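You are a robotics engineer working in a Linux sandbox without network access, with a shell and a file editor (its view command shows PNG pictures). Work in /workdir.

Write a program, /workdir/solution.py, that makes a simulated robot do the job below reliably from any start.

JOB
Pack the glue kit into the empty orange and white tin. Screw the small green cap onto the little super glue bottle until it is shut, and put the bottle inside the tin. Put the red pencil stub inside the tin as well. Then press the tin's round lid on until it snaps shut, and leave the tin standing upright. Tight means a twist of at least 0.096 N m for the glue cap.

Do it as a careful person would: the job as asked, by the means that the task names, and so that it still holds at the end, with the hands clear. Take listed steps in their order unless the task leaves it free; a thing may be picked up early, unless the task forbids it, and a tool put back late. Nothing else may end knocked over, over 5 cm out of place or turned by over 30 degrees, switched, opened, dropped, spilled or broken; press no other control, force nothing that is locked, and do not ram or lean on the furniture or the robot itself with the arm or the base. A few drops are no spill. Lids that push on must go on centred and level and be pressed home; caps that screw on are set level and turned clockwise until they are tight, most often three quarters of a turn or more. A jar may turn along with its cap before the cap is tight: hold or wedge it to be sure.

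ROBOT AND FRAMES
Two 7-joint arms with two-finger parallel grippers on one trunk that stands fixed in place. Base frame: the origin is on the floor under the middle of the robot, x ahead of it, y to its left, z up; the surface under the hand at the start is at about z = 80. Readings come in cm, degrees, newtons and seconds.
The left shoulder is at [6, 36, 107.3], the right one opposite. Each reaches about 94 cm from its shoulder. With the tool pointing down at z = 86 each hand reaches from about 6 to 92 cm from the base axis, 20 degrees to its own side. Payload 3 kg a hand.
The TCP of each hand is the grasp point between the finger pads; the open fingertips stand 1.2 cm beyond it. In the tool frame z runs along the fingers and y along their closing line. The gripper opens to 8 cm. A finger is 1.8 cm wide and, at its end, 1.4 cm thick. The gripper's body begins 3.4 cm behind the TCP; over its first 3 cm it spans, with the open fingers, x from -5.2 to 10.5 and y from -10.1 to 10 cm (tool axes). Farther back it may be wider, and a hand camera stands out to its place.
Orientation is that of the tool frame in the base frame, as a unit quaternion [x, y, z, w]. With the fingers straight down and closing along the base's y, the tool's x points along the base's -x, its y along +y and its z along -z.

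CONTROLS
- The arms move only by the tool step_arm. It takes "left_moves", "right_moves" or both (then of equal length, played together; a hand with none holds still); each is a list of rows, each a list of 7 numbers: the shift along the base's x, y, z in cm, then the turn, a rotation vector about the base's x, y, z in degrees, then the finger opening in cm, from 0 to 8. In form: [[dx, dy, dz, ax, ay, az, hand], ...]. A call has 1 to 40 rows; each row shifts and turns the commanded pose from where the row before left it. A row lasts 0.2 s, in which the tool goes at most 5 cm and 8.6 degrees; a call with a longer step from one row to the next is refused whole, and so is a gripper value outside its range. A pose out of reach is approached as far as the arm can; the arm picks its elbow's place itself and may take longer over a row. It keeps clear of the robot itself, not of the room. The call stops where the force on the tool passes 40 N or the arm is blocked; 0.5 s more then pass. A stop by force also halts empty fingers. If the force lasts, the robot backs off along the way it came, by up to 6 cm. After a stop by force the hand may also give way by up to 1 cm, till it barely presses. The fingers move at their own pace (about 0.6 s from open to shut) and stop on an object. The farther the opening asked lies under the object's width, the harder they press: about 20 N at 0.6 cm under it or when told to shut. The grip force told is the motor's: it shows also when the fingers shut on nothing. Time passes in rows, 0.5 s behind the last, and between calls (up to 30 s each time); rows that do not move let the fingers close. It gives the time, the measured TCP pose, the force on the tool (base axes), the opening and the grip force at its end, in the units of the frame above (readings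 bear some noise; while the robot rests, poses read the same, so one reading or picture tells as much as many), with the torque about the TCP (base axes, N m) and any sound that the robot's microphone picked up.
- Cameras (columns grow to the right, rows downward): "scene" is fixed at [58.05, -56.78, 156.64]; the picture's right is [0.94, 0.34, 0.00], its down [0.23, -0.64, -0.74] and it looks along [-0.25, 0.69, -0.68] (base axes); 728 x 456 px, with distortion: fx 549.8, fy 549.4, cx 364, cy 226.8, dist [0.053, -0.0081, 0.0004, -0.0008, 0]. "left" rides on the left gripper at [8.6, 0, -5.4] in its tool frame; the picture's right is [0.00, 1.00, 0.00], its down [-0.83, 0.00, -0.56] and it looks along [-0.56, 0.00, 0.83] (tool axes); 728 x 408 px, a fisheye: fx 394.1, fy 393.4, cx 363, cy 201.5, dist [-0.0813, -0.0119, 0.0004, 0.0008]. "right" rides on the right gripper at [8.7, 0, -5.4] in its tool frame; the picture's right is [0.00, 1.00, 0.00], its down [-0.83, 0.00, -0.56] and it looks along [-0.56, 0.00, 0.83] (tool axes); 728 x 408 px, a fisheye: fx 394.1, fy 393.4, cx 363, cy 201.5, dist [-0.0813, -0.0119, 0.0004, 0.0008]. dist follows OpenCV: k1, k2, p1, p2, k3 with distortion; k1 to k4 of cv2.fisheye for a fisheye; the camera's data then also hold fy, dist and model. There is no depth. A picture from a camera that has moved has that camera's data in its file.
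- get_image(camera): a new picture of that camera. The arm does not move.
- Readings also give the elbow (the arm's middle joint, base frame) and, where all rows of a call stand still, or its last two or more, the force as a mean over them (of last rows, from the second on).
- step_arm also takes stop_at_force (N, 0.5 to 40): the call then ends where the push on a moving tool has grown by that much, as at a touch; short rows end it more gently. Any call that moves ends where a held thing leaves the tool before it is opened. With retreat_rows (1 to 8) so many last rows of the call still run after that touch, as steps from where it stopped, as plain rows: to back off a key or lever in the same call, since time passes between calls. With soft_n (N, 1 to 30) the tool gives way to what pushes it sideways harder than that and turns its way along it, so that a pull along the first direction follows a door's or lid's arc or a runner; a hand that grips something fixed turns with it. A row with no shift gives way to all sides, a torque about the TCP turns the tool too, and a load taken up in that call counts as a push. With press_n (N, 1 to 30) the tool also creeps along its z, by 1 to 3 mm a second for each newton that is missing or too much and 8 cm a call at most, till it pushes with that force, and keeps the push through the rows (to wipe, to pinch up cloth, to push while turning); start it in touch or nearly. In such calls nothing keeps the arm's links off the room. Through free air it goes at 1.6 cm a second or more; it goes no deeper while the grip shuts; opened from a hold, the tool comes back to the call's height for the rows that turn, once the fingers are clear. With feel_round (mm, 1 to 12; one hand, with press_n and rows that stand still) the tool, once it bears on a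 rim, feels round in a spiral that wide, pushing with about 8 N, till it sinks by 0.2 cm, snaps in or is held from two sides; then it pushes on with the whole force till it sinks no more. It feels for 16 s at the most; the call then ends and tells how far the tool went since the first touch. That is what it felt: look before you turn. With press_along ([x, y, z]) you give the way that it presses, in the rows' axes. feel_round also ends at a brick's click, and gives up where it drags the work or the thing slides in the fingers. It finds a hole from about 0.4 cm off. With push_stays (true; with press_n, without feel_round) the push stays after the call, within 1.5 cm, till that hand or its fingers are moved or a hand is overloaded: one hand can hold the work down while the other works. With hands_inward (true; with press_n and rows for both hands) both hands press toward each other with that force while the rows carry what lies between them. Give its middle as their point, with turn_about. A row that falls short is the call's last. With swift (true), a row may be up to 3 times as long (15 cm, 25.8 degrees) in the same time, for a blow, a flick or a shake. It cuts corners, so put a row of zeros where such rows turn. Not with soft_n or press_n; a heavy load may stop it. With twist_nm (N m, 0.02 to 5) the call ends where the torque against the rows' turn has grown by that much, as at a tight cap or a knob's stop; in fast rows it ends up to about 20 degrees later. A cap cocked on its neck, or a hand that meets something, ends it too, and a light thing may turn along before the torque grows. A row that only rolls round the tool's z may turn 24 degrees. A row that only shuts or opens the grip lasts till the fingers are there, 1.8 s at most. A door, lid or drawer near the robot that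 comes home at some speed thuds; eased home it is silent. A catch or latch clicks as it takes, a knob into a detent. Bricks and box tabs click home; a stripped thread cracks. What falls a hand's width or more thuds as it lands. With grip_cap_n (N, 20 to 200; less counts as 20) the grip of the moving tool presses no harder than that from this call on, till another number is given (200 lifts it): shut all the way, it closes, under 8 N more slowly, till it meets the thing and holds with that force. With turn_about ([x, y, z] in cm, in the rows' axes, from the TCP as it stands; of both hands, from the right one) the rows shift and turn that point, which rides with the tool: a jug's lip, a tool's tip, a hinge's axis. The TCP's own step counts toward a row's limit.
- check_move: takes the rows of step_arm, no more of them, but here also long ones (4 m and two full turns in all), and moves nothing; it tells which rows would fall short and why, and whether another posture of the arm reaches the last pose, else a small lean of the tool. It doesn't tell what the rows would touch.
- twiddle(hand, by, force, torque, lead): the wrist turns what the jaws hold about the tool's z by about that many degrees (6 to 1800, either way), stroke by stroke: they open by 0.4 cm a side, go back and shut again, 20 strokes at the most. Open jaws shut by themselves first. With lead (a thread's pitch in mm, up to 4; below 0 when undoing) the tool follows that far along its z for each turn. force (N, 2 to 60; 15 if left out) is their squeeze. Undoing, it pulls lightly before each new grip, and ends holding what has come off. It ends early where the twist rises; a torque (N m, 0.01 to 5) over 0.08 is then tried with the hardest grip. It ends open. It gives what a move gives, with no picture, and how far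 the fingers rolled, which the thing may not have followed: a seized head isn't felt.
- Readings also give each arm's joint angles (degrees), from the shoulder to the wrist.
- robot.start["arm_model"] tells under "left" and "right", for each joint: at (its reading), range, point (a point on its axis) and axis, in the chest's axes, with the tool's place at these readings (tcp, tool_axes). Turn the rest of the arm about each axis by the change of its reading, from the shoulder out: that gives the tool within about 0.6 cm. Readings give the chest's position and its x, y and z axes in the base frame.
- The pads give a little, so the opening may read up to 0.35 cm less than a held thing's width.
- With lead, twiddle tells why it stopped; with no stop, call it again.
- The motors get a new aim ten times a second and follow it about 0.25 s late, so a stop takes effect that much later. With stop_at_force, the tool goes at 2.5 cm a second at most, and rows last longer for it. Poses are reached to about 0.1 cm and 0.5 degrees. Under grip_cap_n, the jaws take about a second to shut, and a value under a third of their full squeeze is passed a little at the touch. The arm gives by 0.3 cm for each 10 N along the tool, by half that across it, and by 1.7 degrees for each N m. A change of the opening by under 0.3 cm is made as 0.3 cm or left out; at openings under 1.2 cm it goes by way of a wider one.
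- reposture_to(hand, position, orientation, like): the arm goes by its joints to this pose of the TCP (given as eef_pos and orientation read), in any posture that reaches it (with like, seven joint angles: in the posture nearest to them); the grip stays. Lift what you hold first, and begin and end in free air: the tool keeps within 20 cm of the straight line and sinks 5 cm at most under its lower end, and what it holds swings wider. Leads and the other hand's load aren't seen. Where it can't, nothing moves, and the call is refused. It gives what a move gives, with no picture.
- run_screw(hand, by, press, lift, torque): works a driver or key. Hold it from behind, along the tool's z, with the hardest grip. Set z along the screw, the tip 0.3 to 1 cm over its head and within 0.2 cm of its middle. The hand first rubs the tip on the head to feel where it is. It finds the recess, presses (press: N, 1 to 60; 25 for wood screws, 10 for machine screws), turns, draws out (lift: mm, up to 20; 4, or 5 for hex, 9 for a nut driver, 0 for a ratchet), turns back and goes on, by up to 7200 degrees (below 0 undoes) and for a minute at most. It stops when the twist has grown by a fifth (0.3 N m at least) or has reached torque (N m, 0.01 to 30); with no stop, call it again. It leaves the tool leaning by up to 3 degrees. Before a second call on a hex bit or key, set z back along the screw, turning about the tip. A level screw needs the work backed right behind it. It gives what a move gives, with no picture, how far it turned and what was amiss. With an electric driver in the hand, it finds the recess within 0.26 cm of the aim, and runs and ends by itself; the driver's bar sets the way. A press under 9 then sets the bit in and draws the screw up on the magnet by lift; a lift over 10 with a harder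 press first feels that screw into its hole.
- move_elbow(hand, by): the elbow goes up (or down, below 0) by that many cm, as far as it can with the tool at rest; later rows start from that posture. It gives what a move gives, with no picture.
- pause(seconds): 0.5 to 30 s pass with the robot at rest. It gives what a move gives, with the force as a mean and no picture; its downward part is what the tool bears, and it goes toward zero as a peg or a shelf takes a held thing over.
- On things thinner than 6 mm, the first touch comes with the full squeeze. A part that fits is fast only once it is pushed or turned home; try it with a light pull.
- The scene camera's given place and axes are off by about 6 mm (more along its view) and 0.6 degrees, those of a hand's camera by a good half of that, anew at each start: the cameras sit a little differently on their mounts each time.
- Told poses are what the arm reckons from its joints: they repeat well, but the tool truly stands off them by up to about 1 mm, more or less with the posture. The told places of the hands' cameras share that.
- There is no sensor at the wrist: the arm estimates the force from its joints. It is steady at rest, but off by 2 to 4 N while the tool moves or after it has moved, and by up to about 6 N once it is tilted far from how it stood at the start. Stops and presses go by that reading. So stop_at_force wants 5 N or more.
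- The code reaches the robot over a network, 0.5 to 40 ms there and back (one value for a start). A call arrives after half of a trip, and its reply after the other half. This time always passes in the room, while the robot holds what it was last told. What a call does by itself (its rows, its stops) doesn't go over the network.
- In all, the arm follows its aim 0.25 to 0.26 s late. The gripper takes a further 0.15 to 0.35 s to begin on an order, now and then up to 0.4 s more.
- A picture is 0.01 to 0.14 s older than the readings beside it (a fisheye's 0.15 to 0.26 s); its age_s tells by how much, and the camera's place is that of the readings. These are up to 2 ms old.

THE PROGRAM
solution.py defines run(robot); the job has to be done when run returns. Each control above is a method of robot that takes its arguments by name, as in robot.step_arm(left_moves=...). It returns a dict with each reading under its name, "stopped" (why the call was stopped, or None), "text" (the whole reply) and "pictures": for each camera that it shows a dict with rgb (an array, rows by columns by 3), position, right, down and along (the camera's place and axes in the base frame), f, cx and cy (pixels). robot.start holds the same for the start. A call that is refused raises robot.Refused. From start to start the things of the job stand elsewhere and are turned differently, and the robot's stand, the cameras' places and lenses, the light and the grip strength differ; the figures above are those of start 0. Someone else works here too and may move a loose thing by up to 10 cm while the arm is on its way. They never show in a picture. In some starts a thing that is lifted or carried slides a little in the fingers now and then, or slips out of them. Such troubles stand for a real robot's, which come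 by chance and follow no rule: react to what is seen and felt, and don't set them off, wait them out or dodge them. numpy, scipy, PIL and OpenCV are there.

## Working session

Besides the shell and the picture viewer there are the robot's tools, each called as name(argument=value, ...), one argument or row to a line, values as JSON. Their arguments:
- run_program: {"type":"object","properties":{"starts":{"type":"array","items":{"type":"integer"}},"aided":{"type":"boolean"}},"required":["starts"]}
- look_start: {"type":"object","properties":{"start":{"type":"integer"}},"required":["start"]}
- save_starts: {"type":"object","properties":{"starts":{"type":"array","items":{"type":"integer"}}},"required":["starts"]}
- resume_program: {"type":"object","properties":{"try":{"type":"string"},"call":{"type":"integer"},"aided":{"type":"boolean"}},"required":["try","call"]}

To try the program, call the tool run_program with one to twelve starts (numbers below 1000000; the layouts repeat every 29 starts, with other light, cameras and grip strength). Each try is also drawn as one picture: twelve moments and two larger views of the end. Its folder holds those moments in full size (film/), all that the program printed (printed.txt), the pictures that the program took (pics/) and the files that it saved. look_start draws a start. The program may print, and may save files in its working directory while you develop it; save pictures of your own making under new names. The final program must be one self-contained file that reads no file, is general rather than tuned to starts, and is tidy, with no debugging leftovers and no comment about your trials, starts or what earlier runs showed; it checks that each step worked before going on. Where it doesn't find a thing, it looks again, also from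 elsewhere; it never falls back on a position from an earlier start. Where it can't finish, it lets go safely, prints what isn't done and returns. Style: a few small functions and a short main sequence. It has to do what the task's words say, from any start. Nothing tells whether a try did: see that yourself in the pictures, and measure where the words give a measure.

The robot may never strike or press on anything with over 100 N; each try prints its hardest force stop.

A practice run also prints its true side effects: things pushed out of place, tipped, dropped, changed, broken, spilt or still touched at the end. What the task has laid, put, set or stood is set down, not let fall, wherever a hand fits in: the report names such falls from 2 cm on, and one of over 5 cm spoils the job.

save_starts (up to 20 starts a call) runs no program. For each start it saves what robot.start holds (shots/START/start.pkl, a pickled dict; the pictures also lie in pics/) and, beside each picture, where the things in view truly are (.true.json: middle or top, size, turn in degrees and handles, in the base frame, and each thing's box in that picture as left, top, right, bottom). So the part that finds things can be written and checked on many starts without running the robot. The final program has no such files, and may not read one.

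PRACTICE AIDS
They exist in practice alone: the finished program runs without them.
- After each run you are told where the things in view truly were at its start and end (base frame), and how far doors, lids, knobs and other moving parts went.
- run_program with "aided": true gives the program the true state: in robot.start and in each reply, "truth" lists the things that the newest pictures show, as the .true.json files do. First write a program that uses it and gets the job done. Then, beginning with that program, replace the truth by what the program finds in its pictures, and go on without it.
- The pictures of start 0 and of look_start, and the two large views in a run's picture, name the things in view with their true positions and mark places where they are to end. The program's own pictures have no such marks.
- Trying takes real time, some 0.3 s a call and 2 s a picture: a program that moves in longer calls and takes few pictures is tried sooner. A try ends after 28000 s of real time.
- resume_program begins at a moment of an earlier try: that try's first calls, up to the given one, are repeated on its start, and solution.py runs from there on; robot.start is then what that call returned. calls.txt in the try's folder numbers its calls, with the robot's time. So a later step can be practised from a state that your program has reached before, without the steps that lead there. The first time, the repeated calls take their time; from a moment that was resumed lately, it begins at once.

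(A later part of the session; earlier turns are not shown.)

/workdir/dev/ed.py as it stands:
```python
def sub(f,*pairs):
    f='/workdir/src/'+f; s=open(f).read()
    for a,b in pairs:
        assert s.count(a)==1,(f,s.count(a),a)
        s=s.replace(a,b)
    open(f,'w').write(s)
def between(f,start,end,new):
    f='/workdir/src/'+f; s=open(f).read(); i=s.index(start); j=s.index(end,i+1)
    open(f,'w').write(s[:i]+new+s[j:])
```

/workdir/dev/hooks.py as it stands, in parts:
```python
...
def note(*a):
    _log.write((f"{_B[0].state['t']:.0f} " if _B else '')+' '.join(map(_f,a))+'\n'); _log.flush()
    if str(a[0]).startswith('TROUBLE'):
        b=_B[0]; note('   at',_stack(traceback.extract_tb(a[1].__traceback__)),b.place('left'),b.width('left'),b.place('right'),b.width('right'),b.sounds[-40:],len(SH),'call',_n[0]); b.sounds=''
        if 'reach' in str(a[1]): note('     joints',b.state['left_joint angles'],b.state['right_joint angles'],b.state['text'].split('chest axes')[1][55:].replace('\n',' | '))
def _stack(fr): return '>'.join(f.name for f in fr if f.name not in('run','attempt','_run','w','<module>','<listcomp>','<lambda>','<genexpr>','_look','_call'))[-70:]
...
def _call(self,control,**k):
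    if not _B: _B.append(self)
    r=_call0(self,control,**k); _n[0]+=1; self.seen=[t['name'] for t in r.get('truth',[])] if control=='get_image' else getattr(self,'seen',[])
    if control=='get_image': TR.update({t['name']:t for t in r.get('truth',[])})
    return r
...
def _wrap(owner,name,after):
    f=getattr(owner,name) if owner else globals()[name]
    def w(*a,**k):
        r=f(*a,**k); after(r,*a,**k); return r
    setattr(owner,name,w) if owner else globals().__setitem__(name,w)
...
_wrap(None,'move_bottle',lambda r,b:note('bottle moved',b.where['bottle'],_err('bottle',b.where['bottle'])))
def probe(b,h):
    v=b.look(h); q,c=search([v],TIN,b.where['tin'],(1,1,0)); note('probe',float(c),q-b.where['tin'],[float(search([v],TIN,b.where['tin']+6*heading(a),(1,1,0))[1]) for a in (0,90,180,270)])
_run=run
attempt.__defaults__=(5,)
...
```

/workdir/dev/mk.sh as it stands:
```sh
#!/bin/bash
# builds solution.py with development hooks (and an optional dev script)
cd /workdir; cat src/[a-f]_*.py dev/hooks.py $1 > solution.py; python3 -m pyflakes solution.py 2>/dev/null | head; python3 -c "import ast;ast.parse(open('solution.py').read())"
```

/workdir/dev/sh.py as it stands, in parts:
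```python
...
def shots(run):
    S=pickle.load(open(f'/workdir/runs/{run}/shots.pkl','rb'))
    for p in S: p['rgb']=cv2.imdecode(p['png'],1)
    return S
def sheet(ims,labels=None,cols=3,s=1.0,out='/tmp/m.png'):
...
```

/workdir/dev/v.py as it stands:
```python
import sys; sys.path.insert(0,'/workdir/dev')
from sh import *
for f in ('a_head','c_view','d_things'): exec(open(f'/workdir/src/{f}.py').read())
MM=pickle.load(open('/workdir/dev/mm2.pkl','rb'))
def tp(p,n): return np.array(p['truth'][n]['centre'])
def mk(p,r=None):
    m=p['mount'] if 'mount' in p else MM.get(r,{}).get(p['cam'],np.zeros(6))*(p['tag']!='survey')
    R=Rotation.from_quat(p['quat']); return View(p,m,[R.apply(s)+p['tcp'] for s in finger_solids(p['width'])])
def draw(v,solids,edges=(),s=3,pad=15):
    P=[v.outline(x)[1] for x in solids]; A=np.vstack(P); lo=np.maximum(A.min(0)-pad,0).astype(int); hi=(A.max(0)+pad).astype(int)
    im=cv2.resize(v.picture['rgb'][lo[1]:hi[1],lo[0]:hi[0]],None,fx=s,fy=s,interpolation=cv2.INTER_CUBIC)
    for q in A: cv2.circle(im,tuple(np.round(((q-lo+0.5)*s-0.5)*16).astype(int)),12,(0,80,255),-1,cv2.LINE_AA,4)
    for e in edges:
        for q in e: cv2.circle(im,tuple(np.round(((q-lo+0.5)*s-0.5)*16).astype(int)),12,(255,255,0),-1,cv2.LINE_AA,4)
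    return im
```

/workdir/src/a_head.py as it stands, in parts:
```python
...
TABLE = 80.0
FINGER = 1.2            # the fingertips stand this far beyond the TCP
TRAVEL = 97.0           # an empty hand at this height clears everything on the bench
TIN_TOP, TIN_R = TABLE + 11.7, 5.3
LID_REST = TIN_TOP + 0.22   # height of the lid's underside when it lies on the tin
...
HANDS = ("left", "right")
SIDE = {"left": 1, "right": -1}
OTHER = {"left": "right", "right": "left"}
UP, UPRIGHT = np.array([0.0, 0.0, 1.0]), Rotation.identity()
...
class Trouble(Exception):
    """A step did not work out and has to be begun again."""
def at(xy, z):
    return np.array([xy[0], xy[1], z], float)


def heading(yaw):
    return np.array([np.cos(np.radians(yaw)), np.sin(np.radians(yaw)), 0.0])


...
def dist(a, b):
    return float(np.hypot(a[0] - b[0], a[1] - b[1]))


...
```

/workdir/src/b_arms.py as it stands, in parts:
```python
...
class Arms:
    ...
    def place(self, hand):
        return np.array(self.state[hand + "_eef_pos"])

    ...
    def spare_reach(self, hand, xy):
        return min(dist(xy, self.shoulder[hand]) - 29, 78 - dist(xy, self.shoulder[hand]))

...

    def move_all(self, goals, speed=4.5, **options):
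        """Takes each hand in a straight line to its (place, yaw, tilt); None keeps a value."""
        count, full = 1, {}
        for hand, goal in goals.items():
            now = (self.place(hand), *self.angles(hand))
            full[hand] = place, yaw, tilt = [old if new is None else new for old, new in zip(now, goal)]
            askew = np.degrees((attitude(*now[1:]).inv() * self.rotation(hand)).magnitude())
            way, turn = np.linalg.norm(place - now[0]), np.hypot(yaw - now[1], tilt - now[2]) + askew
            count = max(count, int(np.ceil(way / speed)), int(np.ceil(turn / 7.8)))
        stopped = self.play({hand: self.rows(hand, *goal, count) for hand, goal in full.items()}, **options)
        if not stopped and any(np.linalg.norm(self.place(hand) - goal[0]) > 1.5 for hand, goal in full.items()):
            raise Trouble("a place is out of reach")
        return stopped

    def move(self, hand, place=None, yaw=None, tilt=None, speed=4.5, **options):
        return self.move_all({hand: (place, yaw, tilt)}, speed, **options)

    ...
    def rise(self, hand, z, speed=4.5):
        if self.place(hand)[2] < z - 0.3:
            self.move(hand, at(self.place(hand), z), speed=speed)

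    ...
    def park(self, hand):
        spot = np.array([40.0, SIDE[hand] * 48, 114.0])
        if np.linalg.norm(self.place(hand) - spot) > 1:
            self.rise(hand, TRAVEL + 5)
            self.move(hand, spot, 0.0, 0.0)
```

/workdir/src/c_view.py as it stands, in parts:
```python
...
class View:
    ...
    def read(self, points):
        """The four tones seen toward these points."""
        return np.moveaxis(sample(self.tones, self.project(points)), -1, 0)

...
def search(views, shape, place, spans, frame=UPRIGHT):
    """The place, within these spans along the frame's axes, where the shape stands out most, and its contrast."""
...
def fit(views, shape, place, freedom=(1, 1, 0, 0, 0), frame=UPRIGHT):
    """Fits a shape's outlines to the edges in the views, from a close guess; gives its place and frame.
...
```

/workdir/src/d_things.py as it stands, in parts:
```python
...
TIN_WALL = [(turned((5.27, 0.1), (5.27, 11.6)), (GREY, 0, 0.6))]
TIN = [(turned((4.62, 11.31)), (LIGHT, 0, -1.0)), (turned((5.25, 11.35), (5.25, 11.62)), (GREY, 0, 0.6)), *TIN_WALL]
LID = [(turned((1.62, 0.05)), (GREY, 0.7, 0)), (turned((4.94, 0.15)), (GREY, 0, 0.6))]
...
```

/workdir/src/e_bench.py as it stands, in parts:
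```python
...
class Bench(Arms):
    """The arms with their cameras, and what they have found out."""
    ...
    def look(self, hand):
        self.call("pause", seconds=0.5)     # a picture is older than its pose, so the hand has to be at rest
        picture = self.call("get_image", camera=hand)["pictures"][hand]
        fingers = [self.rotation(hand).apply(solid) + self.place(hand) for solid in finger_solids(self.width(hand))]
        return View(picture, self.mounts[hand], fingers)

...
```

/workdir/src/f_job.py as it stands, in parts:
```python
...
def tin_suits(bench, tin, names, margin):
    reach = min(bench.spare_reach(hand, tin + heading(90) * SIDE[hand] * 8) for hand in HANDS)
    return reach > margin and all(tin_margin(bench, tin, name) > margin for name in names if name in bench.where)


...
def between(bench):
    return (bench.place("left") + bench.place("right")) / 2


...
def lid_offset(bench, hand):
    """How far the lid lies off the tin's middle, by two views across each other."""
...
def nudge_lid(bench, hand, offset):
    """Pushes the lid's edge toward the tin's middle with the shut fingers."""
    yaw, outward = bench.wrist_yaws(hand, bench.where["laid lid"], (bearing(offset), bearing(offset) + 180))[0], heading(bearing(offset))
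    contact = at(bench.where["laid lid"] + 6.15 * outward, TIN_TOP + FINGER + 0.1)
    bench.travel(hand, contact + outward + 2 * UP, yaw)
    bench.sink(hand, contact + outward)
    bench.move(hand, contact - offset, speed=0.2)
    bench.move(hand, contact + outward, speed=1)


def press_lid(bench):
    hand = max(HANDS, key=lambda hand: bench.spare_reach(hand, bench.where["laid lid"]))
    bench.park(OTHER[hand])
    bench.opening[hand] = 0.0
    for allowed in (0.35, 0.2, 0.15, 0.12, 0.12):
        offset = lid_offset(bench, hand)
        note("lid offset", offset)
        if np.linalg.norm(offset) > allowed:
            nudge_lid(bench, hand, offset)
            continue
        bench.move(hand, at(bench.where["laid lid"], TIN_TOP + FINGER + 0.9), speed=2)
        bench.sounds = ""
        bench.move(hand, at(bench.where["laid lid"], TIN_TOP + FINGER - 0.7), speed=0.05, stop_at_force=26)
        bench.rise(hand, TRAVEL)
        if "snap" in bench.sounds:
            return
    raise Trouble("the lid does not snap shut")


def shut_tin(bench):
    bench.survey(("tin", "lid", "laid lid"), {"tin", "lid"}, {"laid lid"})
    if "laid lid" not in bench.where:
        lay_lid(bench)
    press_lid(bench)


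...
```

run_program(
  starts=[3,6,7,12,13,14,29,43],
  aided=true,
)

```text
start 3: the program ran to its end; ended at 451 s after 314 calls; force stops 0; side effects: none; picture: runs/035_start3/film.png
truly, at the start (base frame, cm): super glue bottle middle [47.6, 16.4, 83.9], turned -133.0 degrees; wood varnish tin middle [74.8, 17.0, 85.8], turned 0.0 degrees; pencil stub middle [51.8, -37.2, 80.4], turned -43.0 degrees; lid middle [53.0, -28.0, 80.2], turned -90.0 degrees; sanding block middle [67.5, -17.0, 81.5], turned -82.0 degrees; glue cap middle [57.0, 20.0, 81.4], turned -90.0 degrees; torn glue card middle [70.6, -34.7, 80.0], turned -15.0 degrees
truly, at the end (base frame, cm): wood varnish tin middle [70.0, 12.8, 85.8], turned 1.0 degrees
truly, parts that move: bar clamp pad slides from -3 (shut) to 28 (open) mm: 0 at the start, 0 to 0 on the way, 0 at the end; bar clamp screw handle turns from -432 (shut) to 4032 (open) degrees: 0 at the start, 0 to 0 on the way, 0 at the end; bar clamp clutch lever turns from 0 (shut) to 14 (open) degrees: -0 at the start, -0 to -0 on the way, -0 at the end; bar clamp jaw slides from 30 (shut) to 325 (open) mm: 122.5 at the start, 122.5 to 122.5 on the way, 122.5 at the end; caliper slider slides from 0 (shut) to 150 (open) mm: 0 at the start, 0 to 0 on the way, 0 at the end; caliper power button slides from 0 (shut) to 1 (open) mm: -0 at the start, -0 to -0 on the way, -0 at the end; caliper zero button slides from 0 (shut) to 1 (open) mm: -0 at the start, -0 to -0 on the way, -0 at the end

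start 6: the program ran to its end; ended at 387 s after 274 calls; force stops 0; side effects: none; picture: runs/035_start6/film.png
truly, at the start (base frame, cm): super glue bottle middle [49.8, 25.3, 83.9], turned -142.0 degrees; wood varnish tin middle [37.9, 2.4, 85.8], turned 129.0 degrees; pencil stub middle [42.0, -15.0, 80.4], turned -144.0 degrees; sanding block middle [62.5, -17.0, 81.5], turned -82.0 degrees; bar clamp screw handle middle [76.4, -7.9, 81.3], turned to 0.0 degrees (shut -432.0, open 4032.0); bar clamp pad middle [80.6, -18.6, 81.3], slid to 0.0 (shut -0.3, open 2.8); bar clamp clutch lever middle [83.1, -12.9, 81.3], turned to -0.0 degrees (shut 0.0, open 14.0); lid middle [48.0, -28.0, 80.2], turned -90.0 degrees; bar clamp jaw middle [84.6, -14.1, 81.3], slid to 12.25 (shut 3.0, open 32.5); glue cap middle [52.0, 20.0, 81.4], turned -90.0 degrees; torn glue card middle [65.6, -34.7, 80.0], turned -15.0 degrees; bar clamp middle [81.9, -10.8, 81.3], turned -69.0 degrees; card shim middle [78.5, -32.5, 80.0], turned -78.0 degrees; pine spacer block middle [76.5, 35.0, 80.9], turned -10.0 degrees
truly, at the end (base frame, cm): wood varnish tin middle [37.9, 2.5, 85.8], turned 129.0 degrees; maple test piece middle [64.0, -63.5, 80.9], turned -86.0 degrees; torn glue card middle [65.6, -34.7, 80.0], turned -15.0 degrees
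truly, parts that move: bar clamp screw handle turns from -432 (shut) to 4032 (open) degrees: 0 at the start, 0 to 0 on the way, 0 at the end; bar clamp pad slides from -3 (shut) to 28 (open) mm: 0 at the start, 0 to 0 on the way, 0 at the end; bar clamp clutch lever turns from 0 (shut) to 14 (open) degrees: -0 at the start, -0 to -0 on the way, -0 at the end; bar clamp jaw slides from 30 (shut) to 325 (open) mm: 122.5 at the start, 122.5 to 122.5 on the way, 122.5 at the end; caliper slider slides from 0 (shut) to 150 (open) mm: 0 at the start, 0 to 0 on the way, 0 at the end

start 7: the program ran to its end; ended at 520 s after 372 calls; force stops 0; side effects: none; picture: runs/035_start7/film.png
truly, at the start (base frame, cm): super glue bottle middle [59.7, 15.3, 83.9], turned 153.0 degrees; wood varnish tin middle [38.4, -13.7, 85.8], turned 63.0 degrees; pencil stub middle [37.4, -30.7, 80.4], turned 114.0 degrees; glue cap middle [52.0, 20.0, 81.4], turned -90.0 degrees; torn glue card middle [65.6, -34.7, 80.0], turned -15.0 degrees; lid middle [48.0, -28.0, 80.2], turned -90.0 degrees; sanding block middle [62.5, -17.0, 81.5], turned -82.0 degrees; card shim middle [78.5, -32.5, 80.0], turned -78.0 degrees; pine spacer block middle [76.5, 35.0, 80.9], turned -10.0 degrees; card shim middle [81.0, -38.5, 80.0], turned -110.0 degrees
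truly, at the end (base frame, cm): wood varnish tin middle [40.0, 0.7, 85.8], turned 60.0 degrees; maple test piece middle [64.0, -63.5, 80.9], turned -86.0 degrees; torn glue card middle [65.6, -34.7, 80.0], turned -15.0 degrees
truly, parts that move: bar clamp screw handle turns from -432 (shut) to 4032 (open) degrees: 0 at the start, 0 to 0 on the way, 0 at the end; bar clamp pad slides from -3 (shut) to 28 (open) mm: 0 at the start, 0 to 0 on the way, 0 at the end; bar clamp clutch lever turns from 0 (shut) to 14 (open) degrees: -0 at the start, -0 to -0 on the way, -0 at the end; bar clamp jaw slides from 30 (shut) to 325 (open) mm: 122.5 at the start, 122.5 to 122.5 on the way, 122.5 at the end; caliper slider slides from 0 (shut) to 150 (open) mm: 0 at the start, 0 to 0 on the way, 0 at the end; caliper power button slides from 0 (shut) to 1 (open) mm: -0 at the start, -0 to -0 on the way, -0 at the end; caliper zero button slides from 0 (shut) to 1 (open) mm: -0 at the start, -0 to -0 on the way, -0 at the end

start 12: the program ran to its end; ended at 434 s after 302 calls; force stops 1, the hardest at 40 N; side effects: none; picture: runs/035_start12/film.png
truly, at the start (base frame, cm): super glue bottle middle [39.8, 7.1, 83.9], turned 53.0 degrees; wood varnish tin middle [48.6, -2.2, 85.8], turned -84.0 degrees; pencil stub middle [41.0, -12.8, 80.4], turned -153.0 degrees; glue cap middle [52.0, 20.0, 81.4], turned -90.0 degrees; sanding block middle [62.5, -17.0, 81.5], turned -82.0 degrees; lid middle [48.0, -28.0, 80.2], turned -90.0 degrees; torn glue card middle [65.6, -34.7, 80.0], turned -15.0 degrees; bar clamp pad middle [80.6, -18.6, 81.3], slid to 0.0 (shut -0.3, open 2.8); card shim middle [78.5, -32.5, 80.0], turned -78.0 degrees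; bar clamp screw handle middle [76.4, -7.9, 81.3], turned to 0.0 degrees (shut -432.0, open 4032.0)
truly, at the end (base frame, cm): super glue bottle middle [57.6, -1.1, 84.3], turned 149.0 degrees; wood varnish tin middle [56.6, -0.8, 85.8], turned -84.0 degrees; maple test piece middle [64.0, -63.5, 80.9], turned -86.0 degrees; torn glue card middle [65.6, -34.7, 80.0], turned -15.0 degrees
truly, parts that move: bar clamp pad slides from -3 (shut) to 28 (open) mm: 0 at the start, 0 to 0 on the way, 0 at the end; bar clamp screw handle turns from -432 (shut) to 4032 (open) degrees: 0 at the start, 0 to 0 on the way, 0 at the end; bar clamp clutch lever turns from 0 (shut) to 14 (open) degrees: -0 at the start, -0 to -0 on the way, -0 at the end; bar clamp jaw slides from 30 (shut) to 325 (open) mm: 122.5 at the start, 122.5 to 122.5 on the way, 122.5 at the end; caliper slider slides from 0 (shut) to 150 (open) mm: 0 at the start, 0 to 0 on the way, 0 at the end; caliper zero button slides from 0 (shut) to 1 (open) mm: -0 at the start, -0 to -0 on the way, -0 at the end; caliper power button slides from 0 (shut) to 1 (open) mm: -0 at the start, -0 to -0 on the way, -0 at the end

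start 13: the program ran to its end; ended at 426 s after 303 calls; force stops 0; side effects: none; picture: runs/035_start13/film.png
truly, at the start (base frame, cm): super glue bottle middle [52.3, 44.3, 83.9], turned 132.0 degrees; wood varnish tin middle [39.8, -1.3, 85.8], turned -70.0 degrees; pencil stub middle [32.1, 10.6, 80.4], turned 43.0 degrees; sanding block middle [57.5, -7.0, 81.5], turned -82.0 degrees; glue cap middle [47.0, 30.0, 81.4], turned -90.0 degrees; lid middle [43.0, -18.0, 80.2], turned -90.0 degrees; bar clamp screw handle middle [71.4, 2.1, 81.3], turned to 0.0 degrees (shut -432.0, open 4032.0)
truly, at the end (base frame, cm): wood varnish tin middle [49.6, 11.4, 85.8], turned -74.0 degrees; maple test piece middle [59.0, -53.5, 80.9], turned -86.0 degrees; 10 mm straight bit middle [69.0, -59.6, 83.1], turned -90.0 degrees; lid middle [49.6, 11.4, 91.9], turned -92.0 degrees; 13 mm straight bit middle [69.0, -63.2, 83.2], turned -50.0 degrees
truly, parts that move: bar clamp screw handle turns from -432 (shut) to 4032 (open) degrees: 0 at the start, 0 to 0 on the way, 0 at the end; bar clamp pad slides from -3 (shut) to 28 (open) mm: 0 at the start, 0 to 0 on the way, 0 at the end; bar clamp clutch lever turns from 0 (shut) to 14 (open) degrees: -0 at the start, -0 to -0 on the way, -0 at the end; bar clamp jaw slides from 30 (shut) to 325 (open) mm: 122.5 at the start, 122.5 to 122.5 on the way, 122.5 at the end; caliper slider slides from 0 (shut) to 150 (open) mm: 0 at the start, 0 to 0 on the way, 0 at the end; caliper power button slides from 0 (shut) to 1 (open) mm: -0 at the start, -0 to -0 on the way, -0 at the end; caliper zero button slides from 0 (shut) to 1 (open) mm: -0 at the start, -0 to -0 on the way, -0 at the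 end

start 14: the program ran to its end; ended at 483 s after 347 calls; force stops 0; side effects: none; picture: runs/035_start14/film.png
truly, at the start (base frame, cm): super glue bottle middle [76.2, 32.3, 83.9], turned 170.0 degrees; wood varnish tin middle [41.9, 3.4, 85.8], turned 162.0 degrees; pencil stub middle [48.1, 18.5, 80.4], turned 148.0 degrees; glue cap middle [52.0, 30.0, 81.4], turned -90.0 degrees; sanding block middle [62.5, -7.0, 81.5], turned -82.0 degrees; lid middle [48.0, -18.0, 80.2], turned -90.0 degrees
truly, at the end (base frame, cm): super glue bottle middle [33.1, 6.9, 84.3], turned -161.0 degrees; wood varnish tin middle [32.8, 7.8, 85.8], turned 158.0 degrees; maple test piece middle [64.0, -53.5, 80.9], turned -86.0 degrees
truly, parts that move: bar clamp screw handle turns from -432 (shut) to 4032 (open) degrees: 0 at the start, 0 to 0 on the way, 0 at the end; bar clamp pad slides from -3 (shut) to 28 (open) mm: 0 at the start, 0 to 0 on the way, 0 at the end; bar clamp clutch lever turns from 0 (shut) to 14 (open) degrees: -0 at the start, -0 to -0 on the way, -0 at the end; bar clamp jaw slides from 30 (shut) to 325 (open) mm: 122.5 at the start, 122.5 to 122.5 on the way, 122.5 at the end; caliper slider slides from 0 (shut) to 150 (open) mm: 0 at the start, 0 to 0 on the way, 0 at the end; caliper power button slides from 0 (shut) to 1 (open) mm: -0 at the start, -0 to -0 on the way, -0 at the end; caliper zero button slides from 0 (shut) to 1 (open) mm: -0 at the start, -0 to -0 on the way, -0 at the end

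start 29: the program ran to its end; ended at 618 s after 440 calls; force stops 0; side effects: none; picture: runs/035_start29/film.png
truly, at the start (base frame, cm): super glue bottle middle [59.0, 43.9, 83.9], turned 48.0 degrees; wood varnish tin middle [38.9, -1.5, 85.8], turned 120.0 degrees; pencil stub middle [48.5, 16.2, 80.4], turned -35.0 degrees; glue cap middle [52.0, 30.0, 81.4], turned -90.0 degrees; sanding block middle [62.5, -7.0, 81.5], turned -82.0 degrees; lid middle [48.0, -18.0, 80.2], turned -90.0 degrees; bar clamp screw handle middle [76.4, 2.1, 81.3], turned to 0.0 degrees (shut -432.0, open 4032.0); torn glue card middle [65.6, -24.7, 80.0], turned -15.0 degrees; bar clamp pad middle [80.6, -8.6, 81.3], slid to 0.0 (shut -0.3, open 2.8); bar clamp clutch lever middle [83.1, -2.9, 81.3], turned to -0.0 degrees (shut 0.0, open 14.0); bar clamp jaw middle [84.6, -4.1, 81.3], slid to 12.25 (shut 3.0, open 32.5); card shim middle [78.5, -22.5, 80.0], turned -78.0 degrees; bar clamp middle [81.9, -0.8, 81.3], turned -69.0 degrees
truly, at the end (base frame, cm): wood varnish tin middle [60.5, 9.2, 85.8], turned 116.0 degrees; maple test piece middle [64.0, -53.5, 80.9], turned -86.0 degrees
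truly, parts that move: bar clamp screw handle turns from -432 (shut) to 4032 (open) degrees: 0 at the start, 0 to 0 on the way, 0 at the end; bar clamp pad slides from -3 (shut) to 28 (open) mm: 0 at the start, 0 to 0 on the way, 0 at the end; bar clamp clutch lever turns from 0 (shut) to 14 (open) degrees: -0 at the start, -0 to -0 on the way, -0 at the end; bar clamp jaw slides from 30 (shut) to 325 (open) mm: 122.5 at the start, 122.5 to 122.5 on the way, 122.5 at the end; caliper slider slides from 0 (shut) to 150 (open) mm: 0 at the start, 0 to 0 on the way, 0 at the end; caliper zero button slides from 0 (shut) to 1 (open) mm: -0 at the start, -0 to -0 on the way, -0 at the end; caliper power button slides from 0 (shut) to 1 (open) mm: -0 at the start, -0 to -0 on the way, -0 at the end

start 43: the program ran to its end; ended at 398 s after 295 calls; force stops 0; side effects: none; picture: runs/035_start43/film.png
truly, at the start (base frame, cm): super glue bottle middle [76.2, 32.3, 83.9], turned 170.0 degrees; wood varnish tin middle [41.9, 3.4, 85.8], turned 162.0 degrees; pencil stub middle [48.1, 18.5, 80.4], turned 148.0 degrees; glue cap middle [52.0, 30.0, 81.4], turned -90.0 degrees; sanding block middle [62.5, -7.0, 81.5], turned -82.0 degrees; lid middle [48.0, -18.0, 80.2], turned -90.0 degrees
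truly, at the end (base frame, cm): wood varnish tin middle [59.3, 9.1, 85.8], turned 168.0 degrees; maple test piece middle [64.0, -53.5, 80.9], turned -86.0 degrees
truly, parts that move: bar clamp screw handle turns from -432 (shut) to 4032 (open) degrees: 0 at the start, 0 to 0 on the way, 0 at the end; bar clamp pad slides from -3 (shut) to 28 (open) mm: 0 at the start, 0 to 0 on the way, 0 at the end; bar clamp clutch lever turns from 0 (shut) to 14 (open) degrees: -0 at the start, -0 to -0 on the way, -0 at the end; bar clamp jaw slides from 30 (shut) to 325 (open) mm: 122.5 at the start, 122.5 to 122.5 on the way, 122.5 at the end; caliper slider slides from 0 (shut) to 150 (open) mm: 0 at the start, 0 to 0 on the way, 0 at the end; caliper power button slides from 0 (shut) to 1 (open) mm: -0 at the start, -0 to -0 on the way, -0 at the end; caliper zero button slides from 0 (shut) to 1 (open) mm: -0 at the start, -0 to -0 on the way, -0 at the end
```

```bash
cd /workdir; cat > dev/lg.sh <<'E'
#!/bin/bash
# condensed logs
cd /workdir; for d in runs/$1_start*; do echo "== $d"; grep -v -E "^[0-9]+ +(held|lined|hanging|take |calib|survey|touch|lid over|in_tin . True|tight True|end)" $d/log.txt | sed -e 's/, \[0.0, 0.0, 1.0\]\] | //' -e 's/stopped: the twist.*//' | cut -c1-${2:-170}; done
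E
dev/lg.sh 035 200; grep -h -c lined runs/035_start*/log.txt | xargs
```

```text
== runs/035_start12
63 tin moved [56.8, -0.4, 80.0] [56.8, -0.47, 80.0] err [0.1, 0.23, 0.0]
276 in_tin 1 False
276 TROUBLE the pencil is not seen in the tin
276    at pack_pencil [53.88, -4.42, 97.87] 8.00 [40.0, -48.05, 114.03] 8.00  40 call 204
417 lid offset [-0.11, -0.05, 0.0]
== runs/035_start13
59 TROUBLE the tin is not where it was
59    at pack_glue>make_room>move_tin>aim>sight [43.89, -3.4, 93.71] 4.00 [40.06, -47.98, 114.01] 7.99  14 call 44
103 tin moved [49.6, 11.6, 80.0] [49.33, 11.22, 80.0] err [-0.27, -0.18, 0.0]
411 lid offset [-0.1, 0.05, 0.0]
== runs/035_start14
69 tin moved [32.8, 8.0, 80.0] [32.53, 7.73, 80.0] err [-0.17, -0.07, 0.0]
109 TROUBLE a move ended early: stopped in row 13 (left hand): the held thing left the tool; the commanded pose is now the measured one
109    at pack_glue>start_cap>aim>travel>move>move_all>play [69.46, 31.21, 96.91] 0.00 [40.0, -47.94, 114.0] 4.46 heard: thud 20 call 81
142 standing 0.93840575 lying 0.4579514 [67.29, 30.73, 80.8] 10
317 TROUBLE the pencil is not where it was
317    at pack_pencil>take_pencil>aim>sight [48.57, 18.15, 83.47] 3.03 [40.03, -47.98, 114.06] 8.00  48 call 235
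467 lid offset [-0.09, 0.03, 0.0]
== runs/035_start29
72 tin moved [60.4, 9.2, 80.0] [60.52, 8.93, 80.0] err [0.02, -0.27, 0.0]
114 TROUBLE a move ended early: stopped in row 7 (left hand): the held thing left the tool; the commanded pose is now the measured one
114    at pack_glue>start_cap>aim>travel>move>move_all>play [54.51, 34.79, 96.99] 0.00 [40.01, -47.99, 114.01] 8.00 heard: thud 20 call 88
147 standing 0.9086612 lying 0.4410901 [54.25, 33.53, 80.8] 10
177 TROUBLE a move ended early: stopped in row 5 (left hand): the held thing left the tool; the commanded pose is now the measured one
177    at pack_glue>start_cap>aim>travel>move>move_all>play [55.16, 35.68, 97.02] 0.00 [39.96, -48.06, 114.01] 8.00 heard: thud 30 call 140
211 standing 0.36229146 lying 0.9729166 [55.78, 33.51, 80.8] 130
220 lying 0.88503534 [55.79, 33.42, 80.8] -50.00 True
246 lying 0.9720499 [44.77, 44.44, 80.8] -80.00 True
264 TROUBLE the cap had fallen over
264    at pack_glue>take_cap>check_standing [44.88, 43.83, 90.92] 3.98 [40.13, -47.98, 113.99] 8.00  39 call 190
298 standing 0.87766623 lying 0.45557845 [45.22, 43.35, 80.8] 30
602 lid offset [-0.1, 0.1, 0.0]
== runs/035_start3
75 tin moved [70.0, 12.8, 80.0] [69.98, 12.99, 80.0] err [-0.12, 0.29, 0.0]
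290 TROUBLE a place is out of reach
290    at pack_pencil>in_tin>move>move_all [40.04, 48.02, 114.04] 8.00 [69.19, 13.12, 97.01] 8.00  42 call 212
290      joints [-24.7, -36.2, 4.3, 142.6, 2.7, 73.4, -22.1] [38.5, 68.9, -2.9, 23.4, 2.9, 87.5, -7.7] 
292 TROUBLE in let_go a place is out of reach
292    at let_go>park>rise>move>move_all [40.05, 48.03, 114.03] 8.00 [68.76, 12.72, 99.72] 8.00  42 call 214
292      joints [-24.7, -36.2, 4.3, 142.6, 2.7, 73.4, -22.1] [38.6, 61.6, -2.5, 32.8, 2.4, 85.6, -7.8] 1.0]]
435 lid offset [-0.14, 0.05, 0.0]
== runs/035_start43
73 tin moved [59.2, 9.2, 80.0] [59.17, 8.73, 80.0] err [-0.23, -0.37, 0.0]
382 lid offset [-0.11, 0.06, 0.0]
== runs/035_start6
372 lid offset [-0.0, -0.01, 0.0]
== runs/035_start7
68 tin moved [40.0, 0.8, 80.0] [39.57, 0.62, 80.0] err [-0.33, 0.02, 0.0]
384 lid offset [-0.09, -0.19, 0.0]
406 lid offset [-0.23, -0.41, 0.0]
426 lid offset [-0.14, -0.13, 0.0]
445 lid offset [-0.1, -0.18, 0.0]
464 lid offset [-0.03, -0.17, 0.0]
474 TROUBLE the lid does not snap shut
474    at shut_tin>press_lid [39.96, 48.07, 113.94] 7.99 [38.57, -6.58, 93.01] 0.00  64 call 345
505 lid offset [-0.12, -0.1, 0.0]
3 3 3 3 3 3 3 3
```

```bash
cd /workdir && grep -n -i -E "force|stop" runs/035_start12/calls.txt | grep -v "stop_at_force" | head -5 | cut -c1-300; sed -n 1,3p runs/035_start12/calls.txt | cut -c1-300; grep -E "touch|take " runs/035_start12/log.txt; cat > /tmp/a.py <<'E'
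import sys; sys.path.insert(0,'/workdir/dev')
from v import *
S=shots('035_start7'); ims=[];lab=[]
for i,p in enumerate(S):
    if 'lid_offset' in p['tag'] or 'lay_lid'==p['tag'][-7:]:
        t=p['truth']; print(i,p['t'],p['call'],p['cam'],p['mount'].round(2),t['lid']['centre'],t['lid']['foot_top_z'],t['lid']['tilt'],t['tin']['centre'])
        if len(ims)<6 and 'offset' in p['tag']: ims.append(p['rgb']);lab.append(i)
S=shots('035_start14')
for i in (45,46,47): ims.append(S[i]['rgb']);lab.append(f"14 {i} {S[i]['tag']}")
sheet(ims,lab,3,0.7)
E
python3 /tmp/a.py; grep -E "lid over" runs/035*/log.txt
```

```text
1 1.3 s step_arm
2 2.3 s pause
3 2.3 s get_image
55 take left tin 0.32 41.00 call 43
101 take left cap 1.56 40.60 call 83
125   touch left True [39.84, 7.17, 87.98]
142 take right bottle 2.42 40.90 call 121
187 take left cap 1.56 41.20 call 143
210   touch left False [57.33, -1.25, 88.5]
255   touch left True [41.48, -12.5, 81.2]
257 take left pencil 0.64 41.40 call 189
386   touch left True [48.03, -16.3, 81.21]
387   touch right True [47.99, -39.47, 81.23]
52 365.0 270 left [ 0.11  0.07  0.36  0.32 -0.28 -0.02] [39.6, 0.5, 94.5] [94.3, 94.7] 0 [39.9, 0.6, 85.8]
53 366.1 272 right [ 0.06  0.09 -0.08 -0.02  0.1  -0.11] [39.6, 0.5, 94.5] [94.3, 94.7] 0 [39.9, 0.6, 85.8]
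54 378.9 282 right [ 0.06  0.09 -0.08 -0.02  0.1  -0.11] [39.8, 0.4, 92.1] [91.9, 92.2] 0 [39.9, 0.6, 85.8]
55 383.9 286 right [ 0.06  0.09 -0.08 -0.02  0.1  -0.11] [39.8, 0.4, 92.1] [91.9, 92.2] 0 [39.9, 0.6, 85.8]
56 401.3 294 right [ 0.06  0.09 -0.08 -0.02  0.1  -0.11] [39.7, 0.2, 91.9] [91.7, 92.0] 0 [40.0, 0.7, 85.8]
57 406.2 298 right [ 0.06  0.09 -0.08 -0.02  0.1  -0.11] [39.7, 0.2, 91.9] [91.7, 92.0] 0 [40.0, 0.7, 85.8]
58 421.1 308 right [ 0.06  0.09 -0.08 -0.02  0.1  -0.11] [39.8, 0.5, 91.9] [91.7, 92.0] 0 [40.0, 0.7, 85.8]
59 426.0 312 right [ 0.06  0.09 -0.08 -0.02  0.1  -0.11] [39.8, 0.5, 91.9] [91.7, 92.0] 0 [40.0, 0.7, 85.8]
60 439.8 322 right [ 0.06  0.09 -0.08 -0.02  0.1  -0.11] [39.8, 0.5, 91.9] [91.7, 92.0] 0 [40.0, 0.7, 85.8]
61 444.6 326 right [ 0.06  0.09 -0.08 -0.02  0.1  -0.11] [39.8, 0.5, 91.9] [91.7, 92.0] 0 [40.0, 0.7, 85.8]
62 458.7 336 right [ 0.06  0.09 -0.08 -0.02  0.1  -0.11] [39.8, 0.5, 91.9] [91.7, 92.0] 0 [40.0, 0.7, 85.8]
63 463.6 340 right [ 0.06  0.09 -0.08 -0.02  0.1  -0.11] [39.8, 0.5, 91.9] [91.7, 92.0] 0 [40.0, 0.7, 85.8]
68 499.9 363 right [ 0.06  0.09 -0.08 -0.02  0.1  -0.11] [39.8, 0.5, 91.9] [91.7, 92.0] 0 [40.0, 0.7, 85.8]
69 504.8 367 right [ 0.06  0.09 -0.08 -0.02  0.1  -0.11] [39.8, 0.5, 91.9] [91.7, 92.0] 0 [40.0, 0.7, 85.8]
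runs/035_start12/log.txt:399 lid over [0.08, 0.02, -1.2] [0.14, -0.07, 0.0]
runs/035_start13/log.txt:392 lid over [0.06, 0.13, -1.17] [0.07, 0.03, 0.0]
runs/035_start14/log.txt:450 lid over [-0.05, -0.14, -1.22] [0.05, -0.11, 0.0]
runs/035_start29/log.txt:584 lid over [-0.1, 0.06, -1.2] [0.09, -0.06, 0.0]
runs/035_start3/log.txt:417 lid over [0.05, -0.03, -1.16] [0.13, 0.07, 0.0]
runs/035_start43/log.txt:363 lid over [0.0, 0.0, -1.19] [0.06, -0.09, 0.0]
runs/035_start6/log.txt:354 lid over [0.06, -0.01, -1.21] [0.06, -0.08, 0.0]
runs/035_start7/log.txt:366 lid over [-0.11, 0.03, -1.29] [0.02, -0.03, 0.0]
```

View /tmp/m.png

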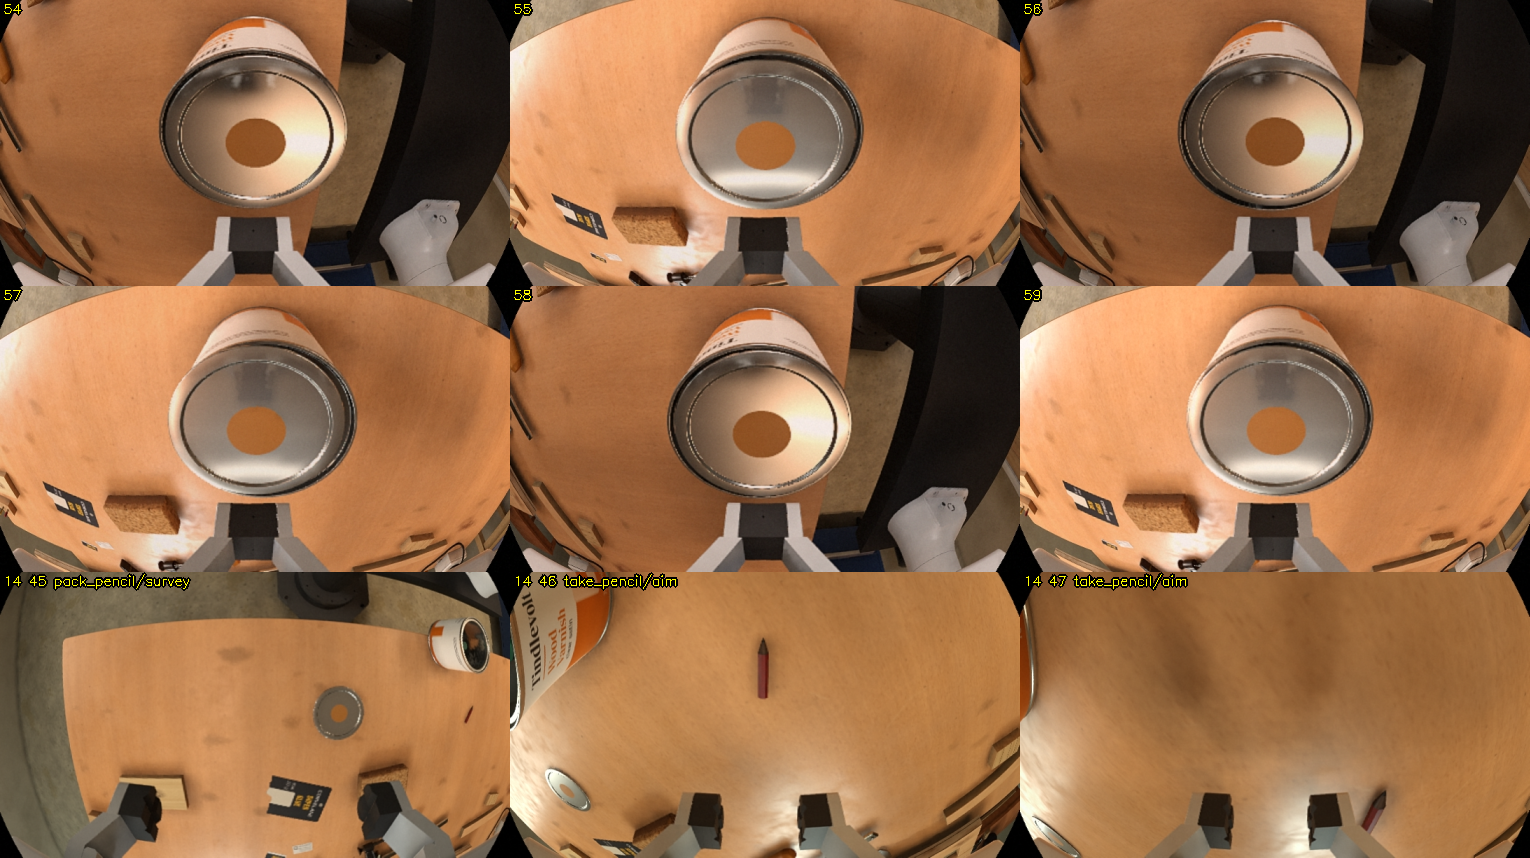

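```bash
cd /workdir && cat > /tmp/a.py <<'E'
import sys,glob; sys.path.insert(0,'/workdir/dev')
from v import *
np.set_printoptions(precision=2,suppress=True,sign=' ')
R=['027_start62','034_start64','034_start66']+[d[5:] for d in sorted(glob.glob('runs/035*'))]
A=[]
for r in R:
    S=shots(r); i=[k for k,p in enumerate(S) if p['tag'].endswith('/lay_lid')][0]; j=[k for k,p in enumerate(S) if 'lid_offset' in p['tag']][0]
    vs=[mk(S[i]),mk(S[i+1])]; L,T=tp(S[i],'lid')-.2*UP,at(tp(S[i],'tin'),TABLE)
    lid=fit(vs,LID,search(vs,LID,L,(1.5,1.5,0))[0],(1,1,.3,0,0))[0]; tin=fit(vs,TIN,search(vs,TIN,T,(1.5,1.5,0))[0])[0]
    ws=[mk(S[j]),mk(S[j+1])]; L2,T2=at(tp(S[j],'lid'),LID_REST),at(tp(S[j],'tin'),TABLE)
    lid2=fit(ws,LID,search(ws,LID,L2,(1,1,.5))[0],(1,1,.5,0,0))[0]; tin2=fit(ws,TIN_WALL,search(ws,TIN_WALL,T2,(1.5,1.5,0))[0])[0]
    a=np.r_[(lid-L),(tin-T)[:2],(L2-T2)[:2],(lid2-L2),(tin2-T2)[:2],(lid2-tin)[:2]]; A.append(a)
    print(r[4:],S[j]['cam'][0],'lid',a[:3],'tin',a[3:5],'true off',a[5:7],'lid2',a[7:10],'tin2',a[10:12],a[12:])
print(np.mean(A,0)); print(np.std(A,0))
E
python3 /tmp/a.py; grep -n -E "^(18[5-9]|19[0-3]) " runs/035_start12/calls.txt; cat runs/035_start12/printed.txt | head
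```

```text
start62 l lid [ 0.    0.    0.11] tin [ 0.03  0.06] true off [ 0.1  0. ] lid2 [-0.01  0.03  0.08] tin2 [ 0.15 -0.07] [ 0.16 -0.03]
start64 r lid [-0.09  0.04  0.08] tin [-0.13 -0.  ] true off [ 0.  0.] lid2 [-0.1   0.08 -0.05] tin2 [-0.05  0.14] [ 0.02 -0.02]
start66 l lid [ 0.05 -0.03  0.15] tin [ 0.02 -0.07] true off [ 0.  0.] lid2 [ 0.04 -0.04  0.09] tin2 [ 0.14 -0.19] [ 0.02  0.03]
start12 r lid [ 0.01  0.02  0.12] tin [-0.   -0.01] true off [-0.1  0. ] lid2 [-0.05 -0.03  0.03] tin2 [-0.04  0.02] [-0.15 -0.01]
start13 l lid [ 0.05  0.16  0.05] tin [ 0.01  0.1 ] true off [-0.1  0. ] lid2 [-0.05  0.07  0.06] tin2 [-0.04  0.02] [-0.15 -0.03]
start14 r lid [ 0.02 -0.22  0.05] tin [-0.11 -0.15] true off [ 0.  0.] lid2 [-0.09 -0.04 -0.11] tin2 [-0.   -0.08] [ 0.12  0.1 ]
start29 l lid [ 0.07  0.13  0.1 ] tin [ 0.02  0.12] true off [ 0.  0.] lid2 [ 0.02  0.04  0.06] tin2 [ 0.12 -0.06] [ 0.   -0.08]
start3 l lid [ 0.05 -0.05  0.14] tin [ 0.02 -0.  ] true off [ 0.  0.] lid2 [-0.02  0.04  0.1 ] tin2 [ 0.13 -0.01] [-0.14  0.14]
start43 l lid [ 0.05 -0.02  0.08] tin [-0.18  0.06] true off [-0.1  0. ] lid2 [ 0.05 -0.    0.1 ] tin2 [ 0.06 -0.06] [ 0.03 -0.07]
start6 r lid [ 0.11 -0.04  0.14] tin [ 0.06  0.03] true off [ 0.  0.] lid2 [ 0.05  0.17 -0.01] tin2 [ 0.06  0.18] [-0.01  0.14]
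start7 r lid [-0.    0.05  0.05] tin [-0.08 -0.1 ] true off [-0.1 -0.2] lid2 [-0.1  -0.12  0.05] tin2 [-0.12 -0.13] [-0.12 -0.22]
[ 0.03  0.    0.1  -0.03  0.   -0.03 -0.02 -0.02  0.02  0.04  0.04 -0.02
 -0.02 -0.  ]
[ 0.05  0.1   0.04  0.08  0.08  0.06  0.06  0.06  0.07  0.07  0.09  0.1
  0.1   0.1 ]
185:185 248.2 s get_image
186:186 253.4 s step_arm
187:187 255.2 s step_arm
188:188 255.9 s step_arm
189:189 257.0 s step_arm
190:190 258.4 s step_arm
191:191 263.2 s step_arm
192:192 263.9 s step_arm
193:193 264.6 s step_arm
```

```bash
cd /workdir && python3 - <<'E'
import sys; sys.path.insert(0,'dev')
from ed import *
sub('b_arms.py',('def move_all(self, goals, speed=4.5, **options):','def move_all(self, goals, speed=4.5, slack=1.5, **options):'),
 ('goal[0]) > 1.5 for','goal[0]) > slack for'),
 ('self.move(hand, at(self.place(hand), z), speed=speed)','self.move(hand, at(self.place(hand), z), speed=speed, slack=5)'))
sub('f_job.py',('''    reach = min(bench.spare_reach(hand, tin + heading(90) * SIDE[hand] * 8) for hand in HANDS)
''','''    reach = min(bench.spare_reach(hand, tin + heading(90) * SIDE[hand] * aside) for hand in HANDS for aside in (0, 8))
'''),('6.15 * outward','5.95 * outward'))
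between('f_job.py','def press_lid','def shut_tin','''def press_lid(bench):
    hand = max(HANDS, key=lambda hand: bench.spare_reach(hand, bench.where["laid lid"]))
    bench.park(OTHER[hand])
    bench.opening[hand] = 0.0
    for allowed in (0.18, 0.25, 0.3, 0.3):
        offset = lid_offset(bench, hand)
        note("lid offset", offset)
        if np.linalg.norm(offset) < allowed:
            break
        nudge_lid(bench, hand, offset)
    else:
        raise Trouble("the lid does not come to lie in the middle")
    bench.move(hand, at(bench.where["laid lid"], TIN_TOP + FINGER + 0.9), speed=2)
    bench.sounds = ""
    bench.move(hand, at(bench.where["laid lid"], TIN_TOP + FINGER - 0.7), speed=0.05, stop_at_force=26)
    bench.rise(hand, TRAVEL)
    if "snap" not in bench.sounds:
        raise Trouble("the lid does not snap shut")


''')
s=open('dev/hooks.py').read()
s=s.replace("    if control=='get_image': TR.update","    if r.get('stopped') and ('40' in str(r['stopped']) or k.get('stop_at_force',0)>20): note('STOP',_stack(traceback.extract_stack()),str(r['stopped'])[:90],r['left_force'],r['right_force'],'call',_n[0])\n    if control=='get_image': TR.update")
s=s[:s.index('def probe')]+'''def _lid(b):
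    l,t=TR.get('lid'),TR.get('wood varnish tin'); return (np.subtract(l['centre'],t['centre'])[:2],l['foot_top_z'][0],l['tilt']) if l and t else ()
_wrap(None,'lid_offset',lambda r,b,h:note('   true',*_lid(b)))
_wrap(None,'press_lid',lambda r,b:(b.look(max(HANDS,key=lambda h:-dist(b.place(h),b.where['laid lid']))),note('shut',*_lid(b))))
'''+s[s.index('_run=run'):]
open('dev/hooks.py','w').write(s)
E
cat > dev/t1.py <<'E'

def dev_run(robot):
    b=Bench(robot); b.mounts['right'][:]=[0.06,0.09,-0.08,-0.02,0.1,-0.11]; b.opening['right']=0.0
    b.where['laid lid']=at((39.8,.4),LID_REST); b.where['tin']=at((39.9,.6),TABLE)
    o=lid_offset(b,'right'); note('o',o)
    for want in ((0,0),(.25,0),(0,0),(0,.4),(0,0),(-.15,.15),(0,0)):
        nudge_lid(b,'right',o-at(want,0)); o=lid_offset(b,'right'); note('want',want,'o',o)
    press_lid(b)
E
dev/mk.sh dev/t1.py
```

```text
(no output)
```

resume_program(
  try="runs/035_start7",
  call=286,
  aided=true,
)

```text
start 7: the program ran to its end; ended at 569 s after 119 calls; force stops 0; side effects: none; picture: runs/036_start7/film.png
truly, at the start (base frame, cm): super glue bottle middle [59.7, 15.3, 83.9], turned 153.0 degrees; wood varnish tin middle [38.4, -13.7, 85.8], turned 63.0 degrees; pencil stub middle [37.4, -30.7, 80.4], turned 114.0 degrees; glue cap middle [52.0, 20.0, 81.4], turned -90.0 degrees; torn glue card middle [65.6, -34.7, 80.0], turned -15.0 degrees; lid middle [48.0, -28.0, 80.2], turned -90.0 degrees; sanding block middle [62.5, -17.0, 81.5], turned -82.0 degrees; card shim middle [78.5, -32.5, 80.0], turned -78.0 degrees; pine spacer block middle [76.5, 35.0, 80.9], turned -10.0 degrees; card shim middle [81.0, -38.5, 80.0], turned -110.0 degrees
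truly, at the end (base frame, cm): super glue bottle middle [41.0, 0.1, 84.3], turned -162.0 degrees; wood varnish tin middle [40.4, 0.9, 85.8], turned 60.0 degrees; pencil stub middle [40.3, 2.1, 80.8], turned 44.0 degrees; lid middle [40.4, 0.9, 91.9], turned -91.0 degrees; glue cap middle [41.0, 0.1, 87.1], turned 89.0 degrees; sanding block middle [62.5, -17.0, 81.5], turned -82.0 degrees; bar clamp screw handle middle [76.4, -7.9, 81.3], turned to 0.0 degrees (shut -432.0, open 4032.0)
truly, parts that move: bar clamp screw handle turns from -432 (shut) to 4032 (open) degrees: 0 at the start, 0 to 0 on the way, 0 at the end; bar clamp pad slides from -3 (shut) to 28 (open) mm: 0 at the start, 0 to 0 on the way, 0 at the end; bar clamp clutch lever turns from 0 (shut) to 14 (open) degrees: -0 at the start, -0 to -0 on the way, -0 at the end; bar clamp jaw slides from 30 (shut) to 325 (open) mm: 122.5 at the start, 122.5 to 122.5 on the way, 122.5 at the end; caliper slider slides from 0 (shut) to 150 (open) mm: 0 at the start, 0 to 0 on the way, 0 at the end
```

```bash
cd /workdir; cat runs/036_start7/log.txt | cut -c1-220
```

```text
394    true [-0.1, -0.2] 91.90 0
394 o [-0.1, -0.17, 0.0]
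413    true [0.0, 0.0] 91.90 0
413 want [0.0, 0.0] o [-0.02, 0.07, 0.0]
435    true [0.0, 0.0] 91.90 0
435 want [0.25, 0.0] o [0.03, -0.14, 0.0]
455    true [0.0, 0.0] 91.90 0
455 want [0.0, 0.0] o [-0.1, 0.08, 0.0]
474    true [0.0, 0.0] 91.90 0
474 want [0.0, 0.4] o [-0.04, 0.09, 0.0]
494    true [0.0, 0.0] 91.90 0
494 want [0.0, 0.0] o [-0.05, 0.01, 0.0]
516    true [0.0, 0.1] 91.90 0
516 want [-0.15, 0.15] o [-0.04, 0.13, 0.0]
536    true [0.0, 0.0] 91.90 0
536 want [0.0, 0.0] o [0.02, -0.15, 0.0]
549    true [0.0, 0.0] 91.90 0
549 lid offset [-0.01, -0.07, 0.0]
567 STOP _run_module_as_main>_run_code>dev_run>press_lid>move>move_all>play stopped in row 33 (right hand): the force on the tool changed by as much as was asked; the [1.2, 0.2, 0.4] [-0.6, 0.2, 3.9] call 116
569 shut [0.0, 0.0] 91.80 0
569 end
```

```bash
cd /workdir && dev/mk.sh; sed -i 's/|lid over|/|lid over|true|/' dev/lg.sh
```

```text
(no output)
```

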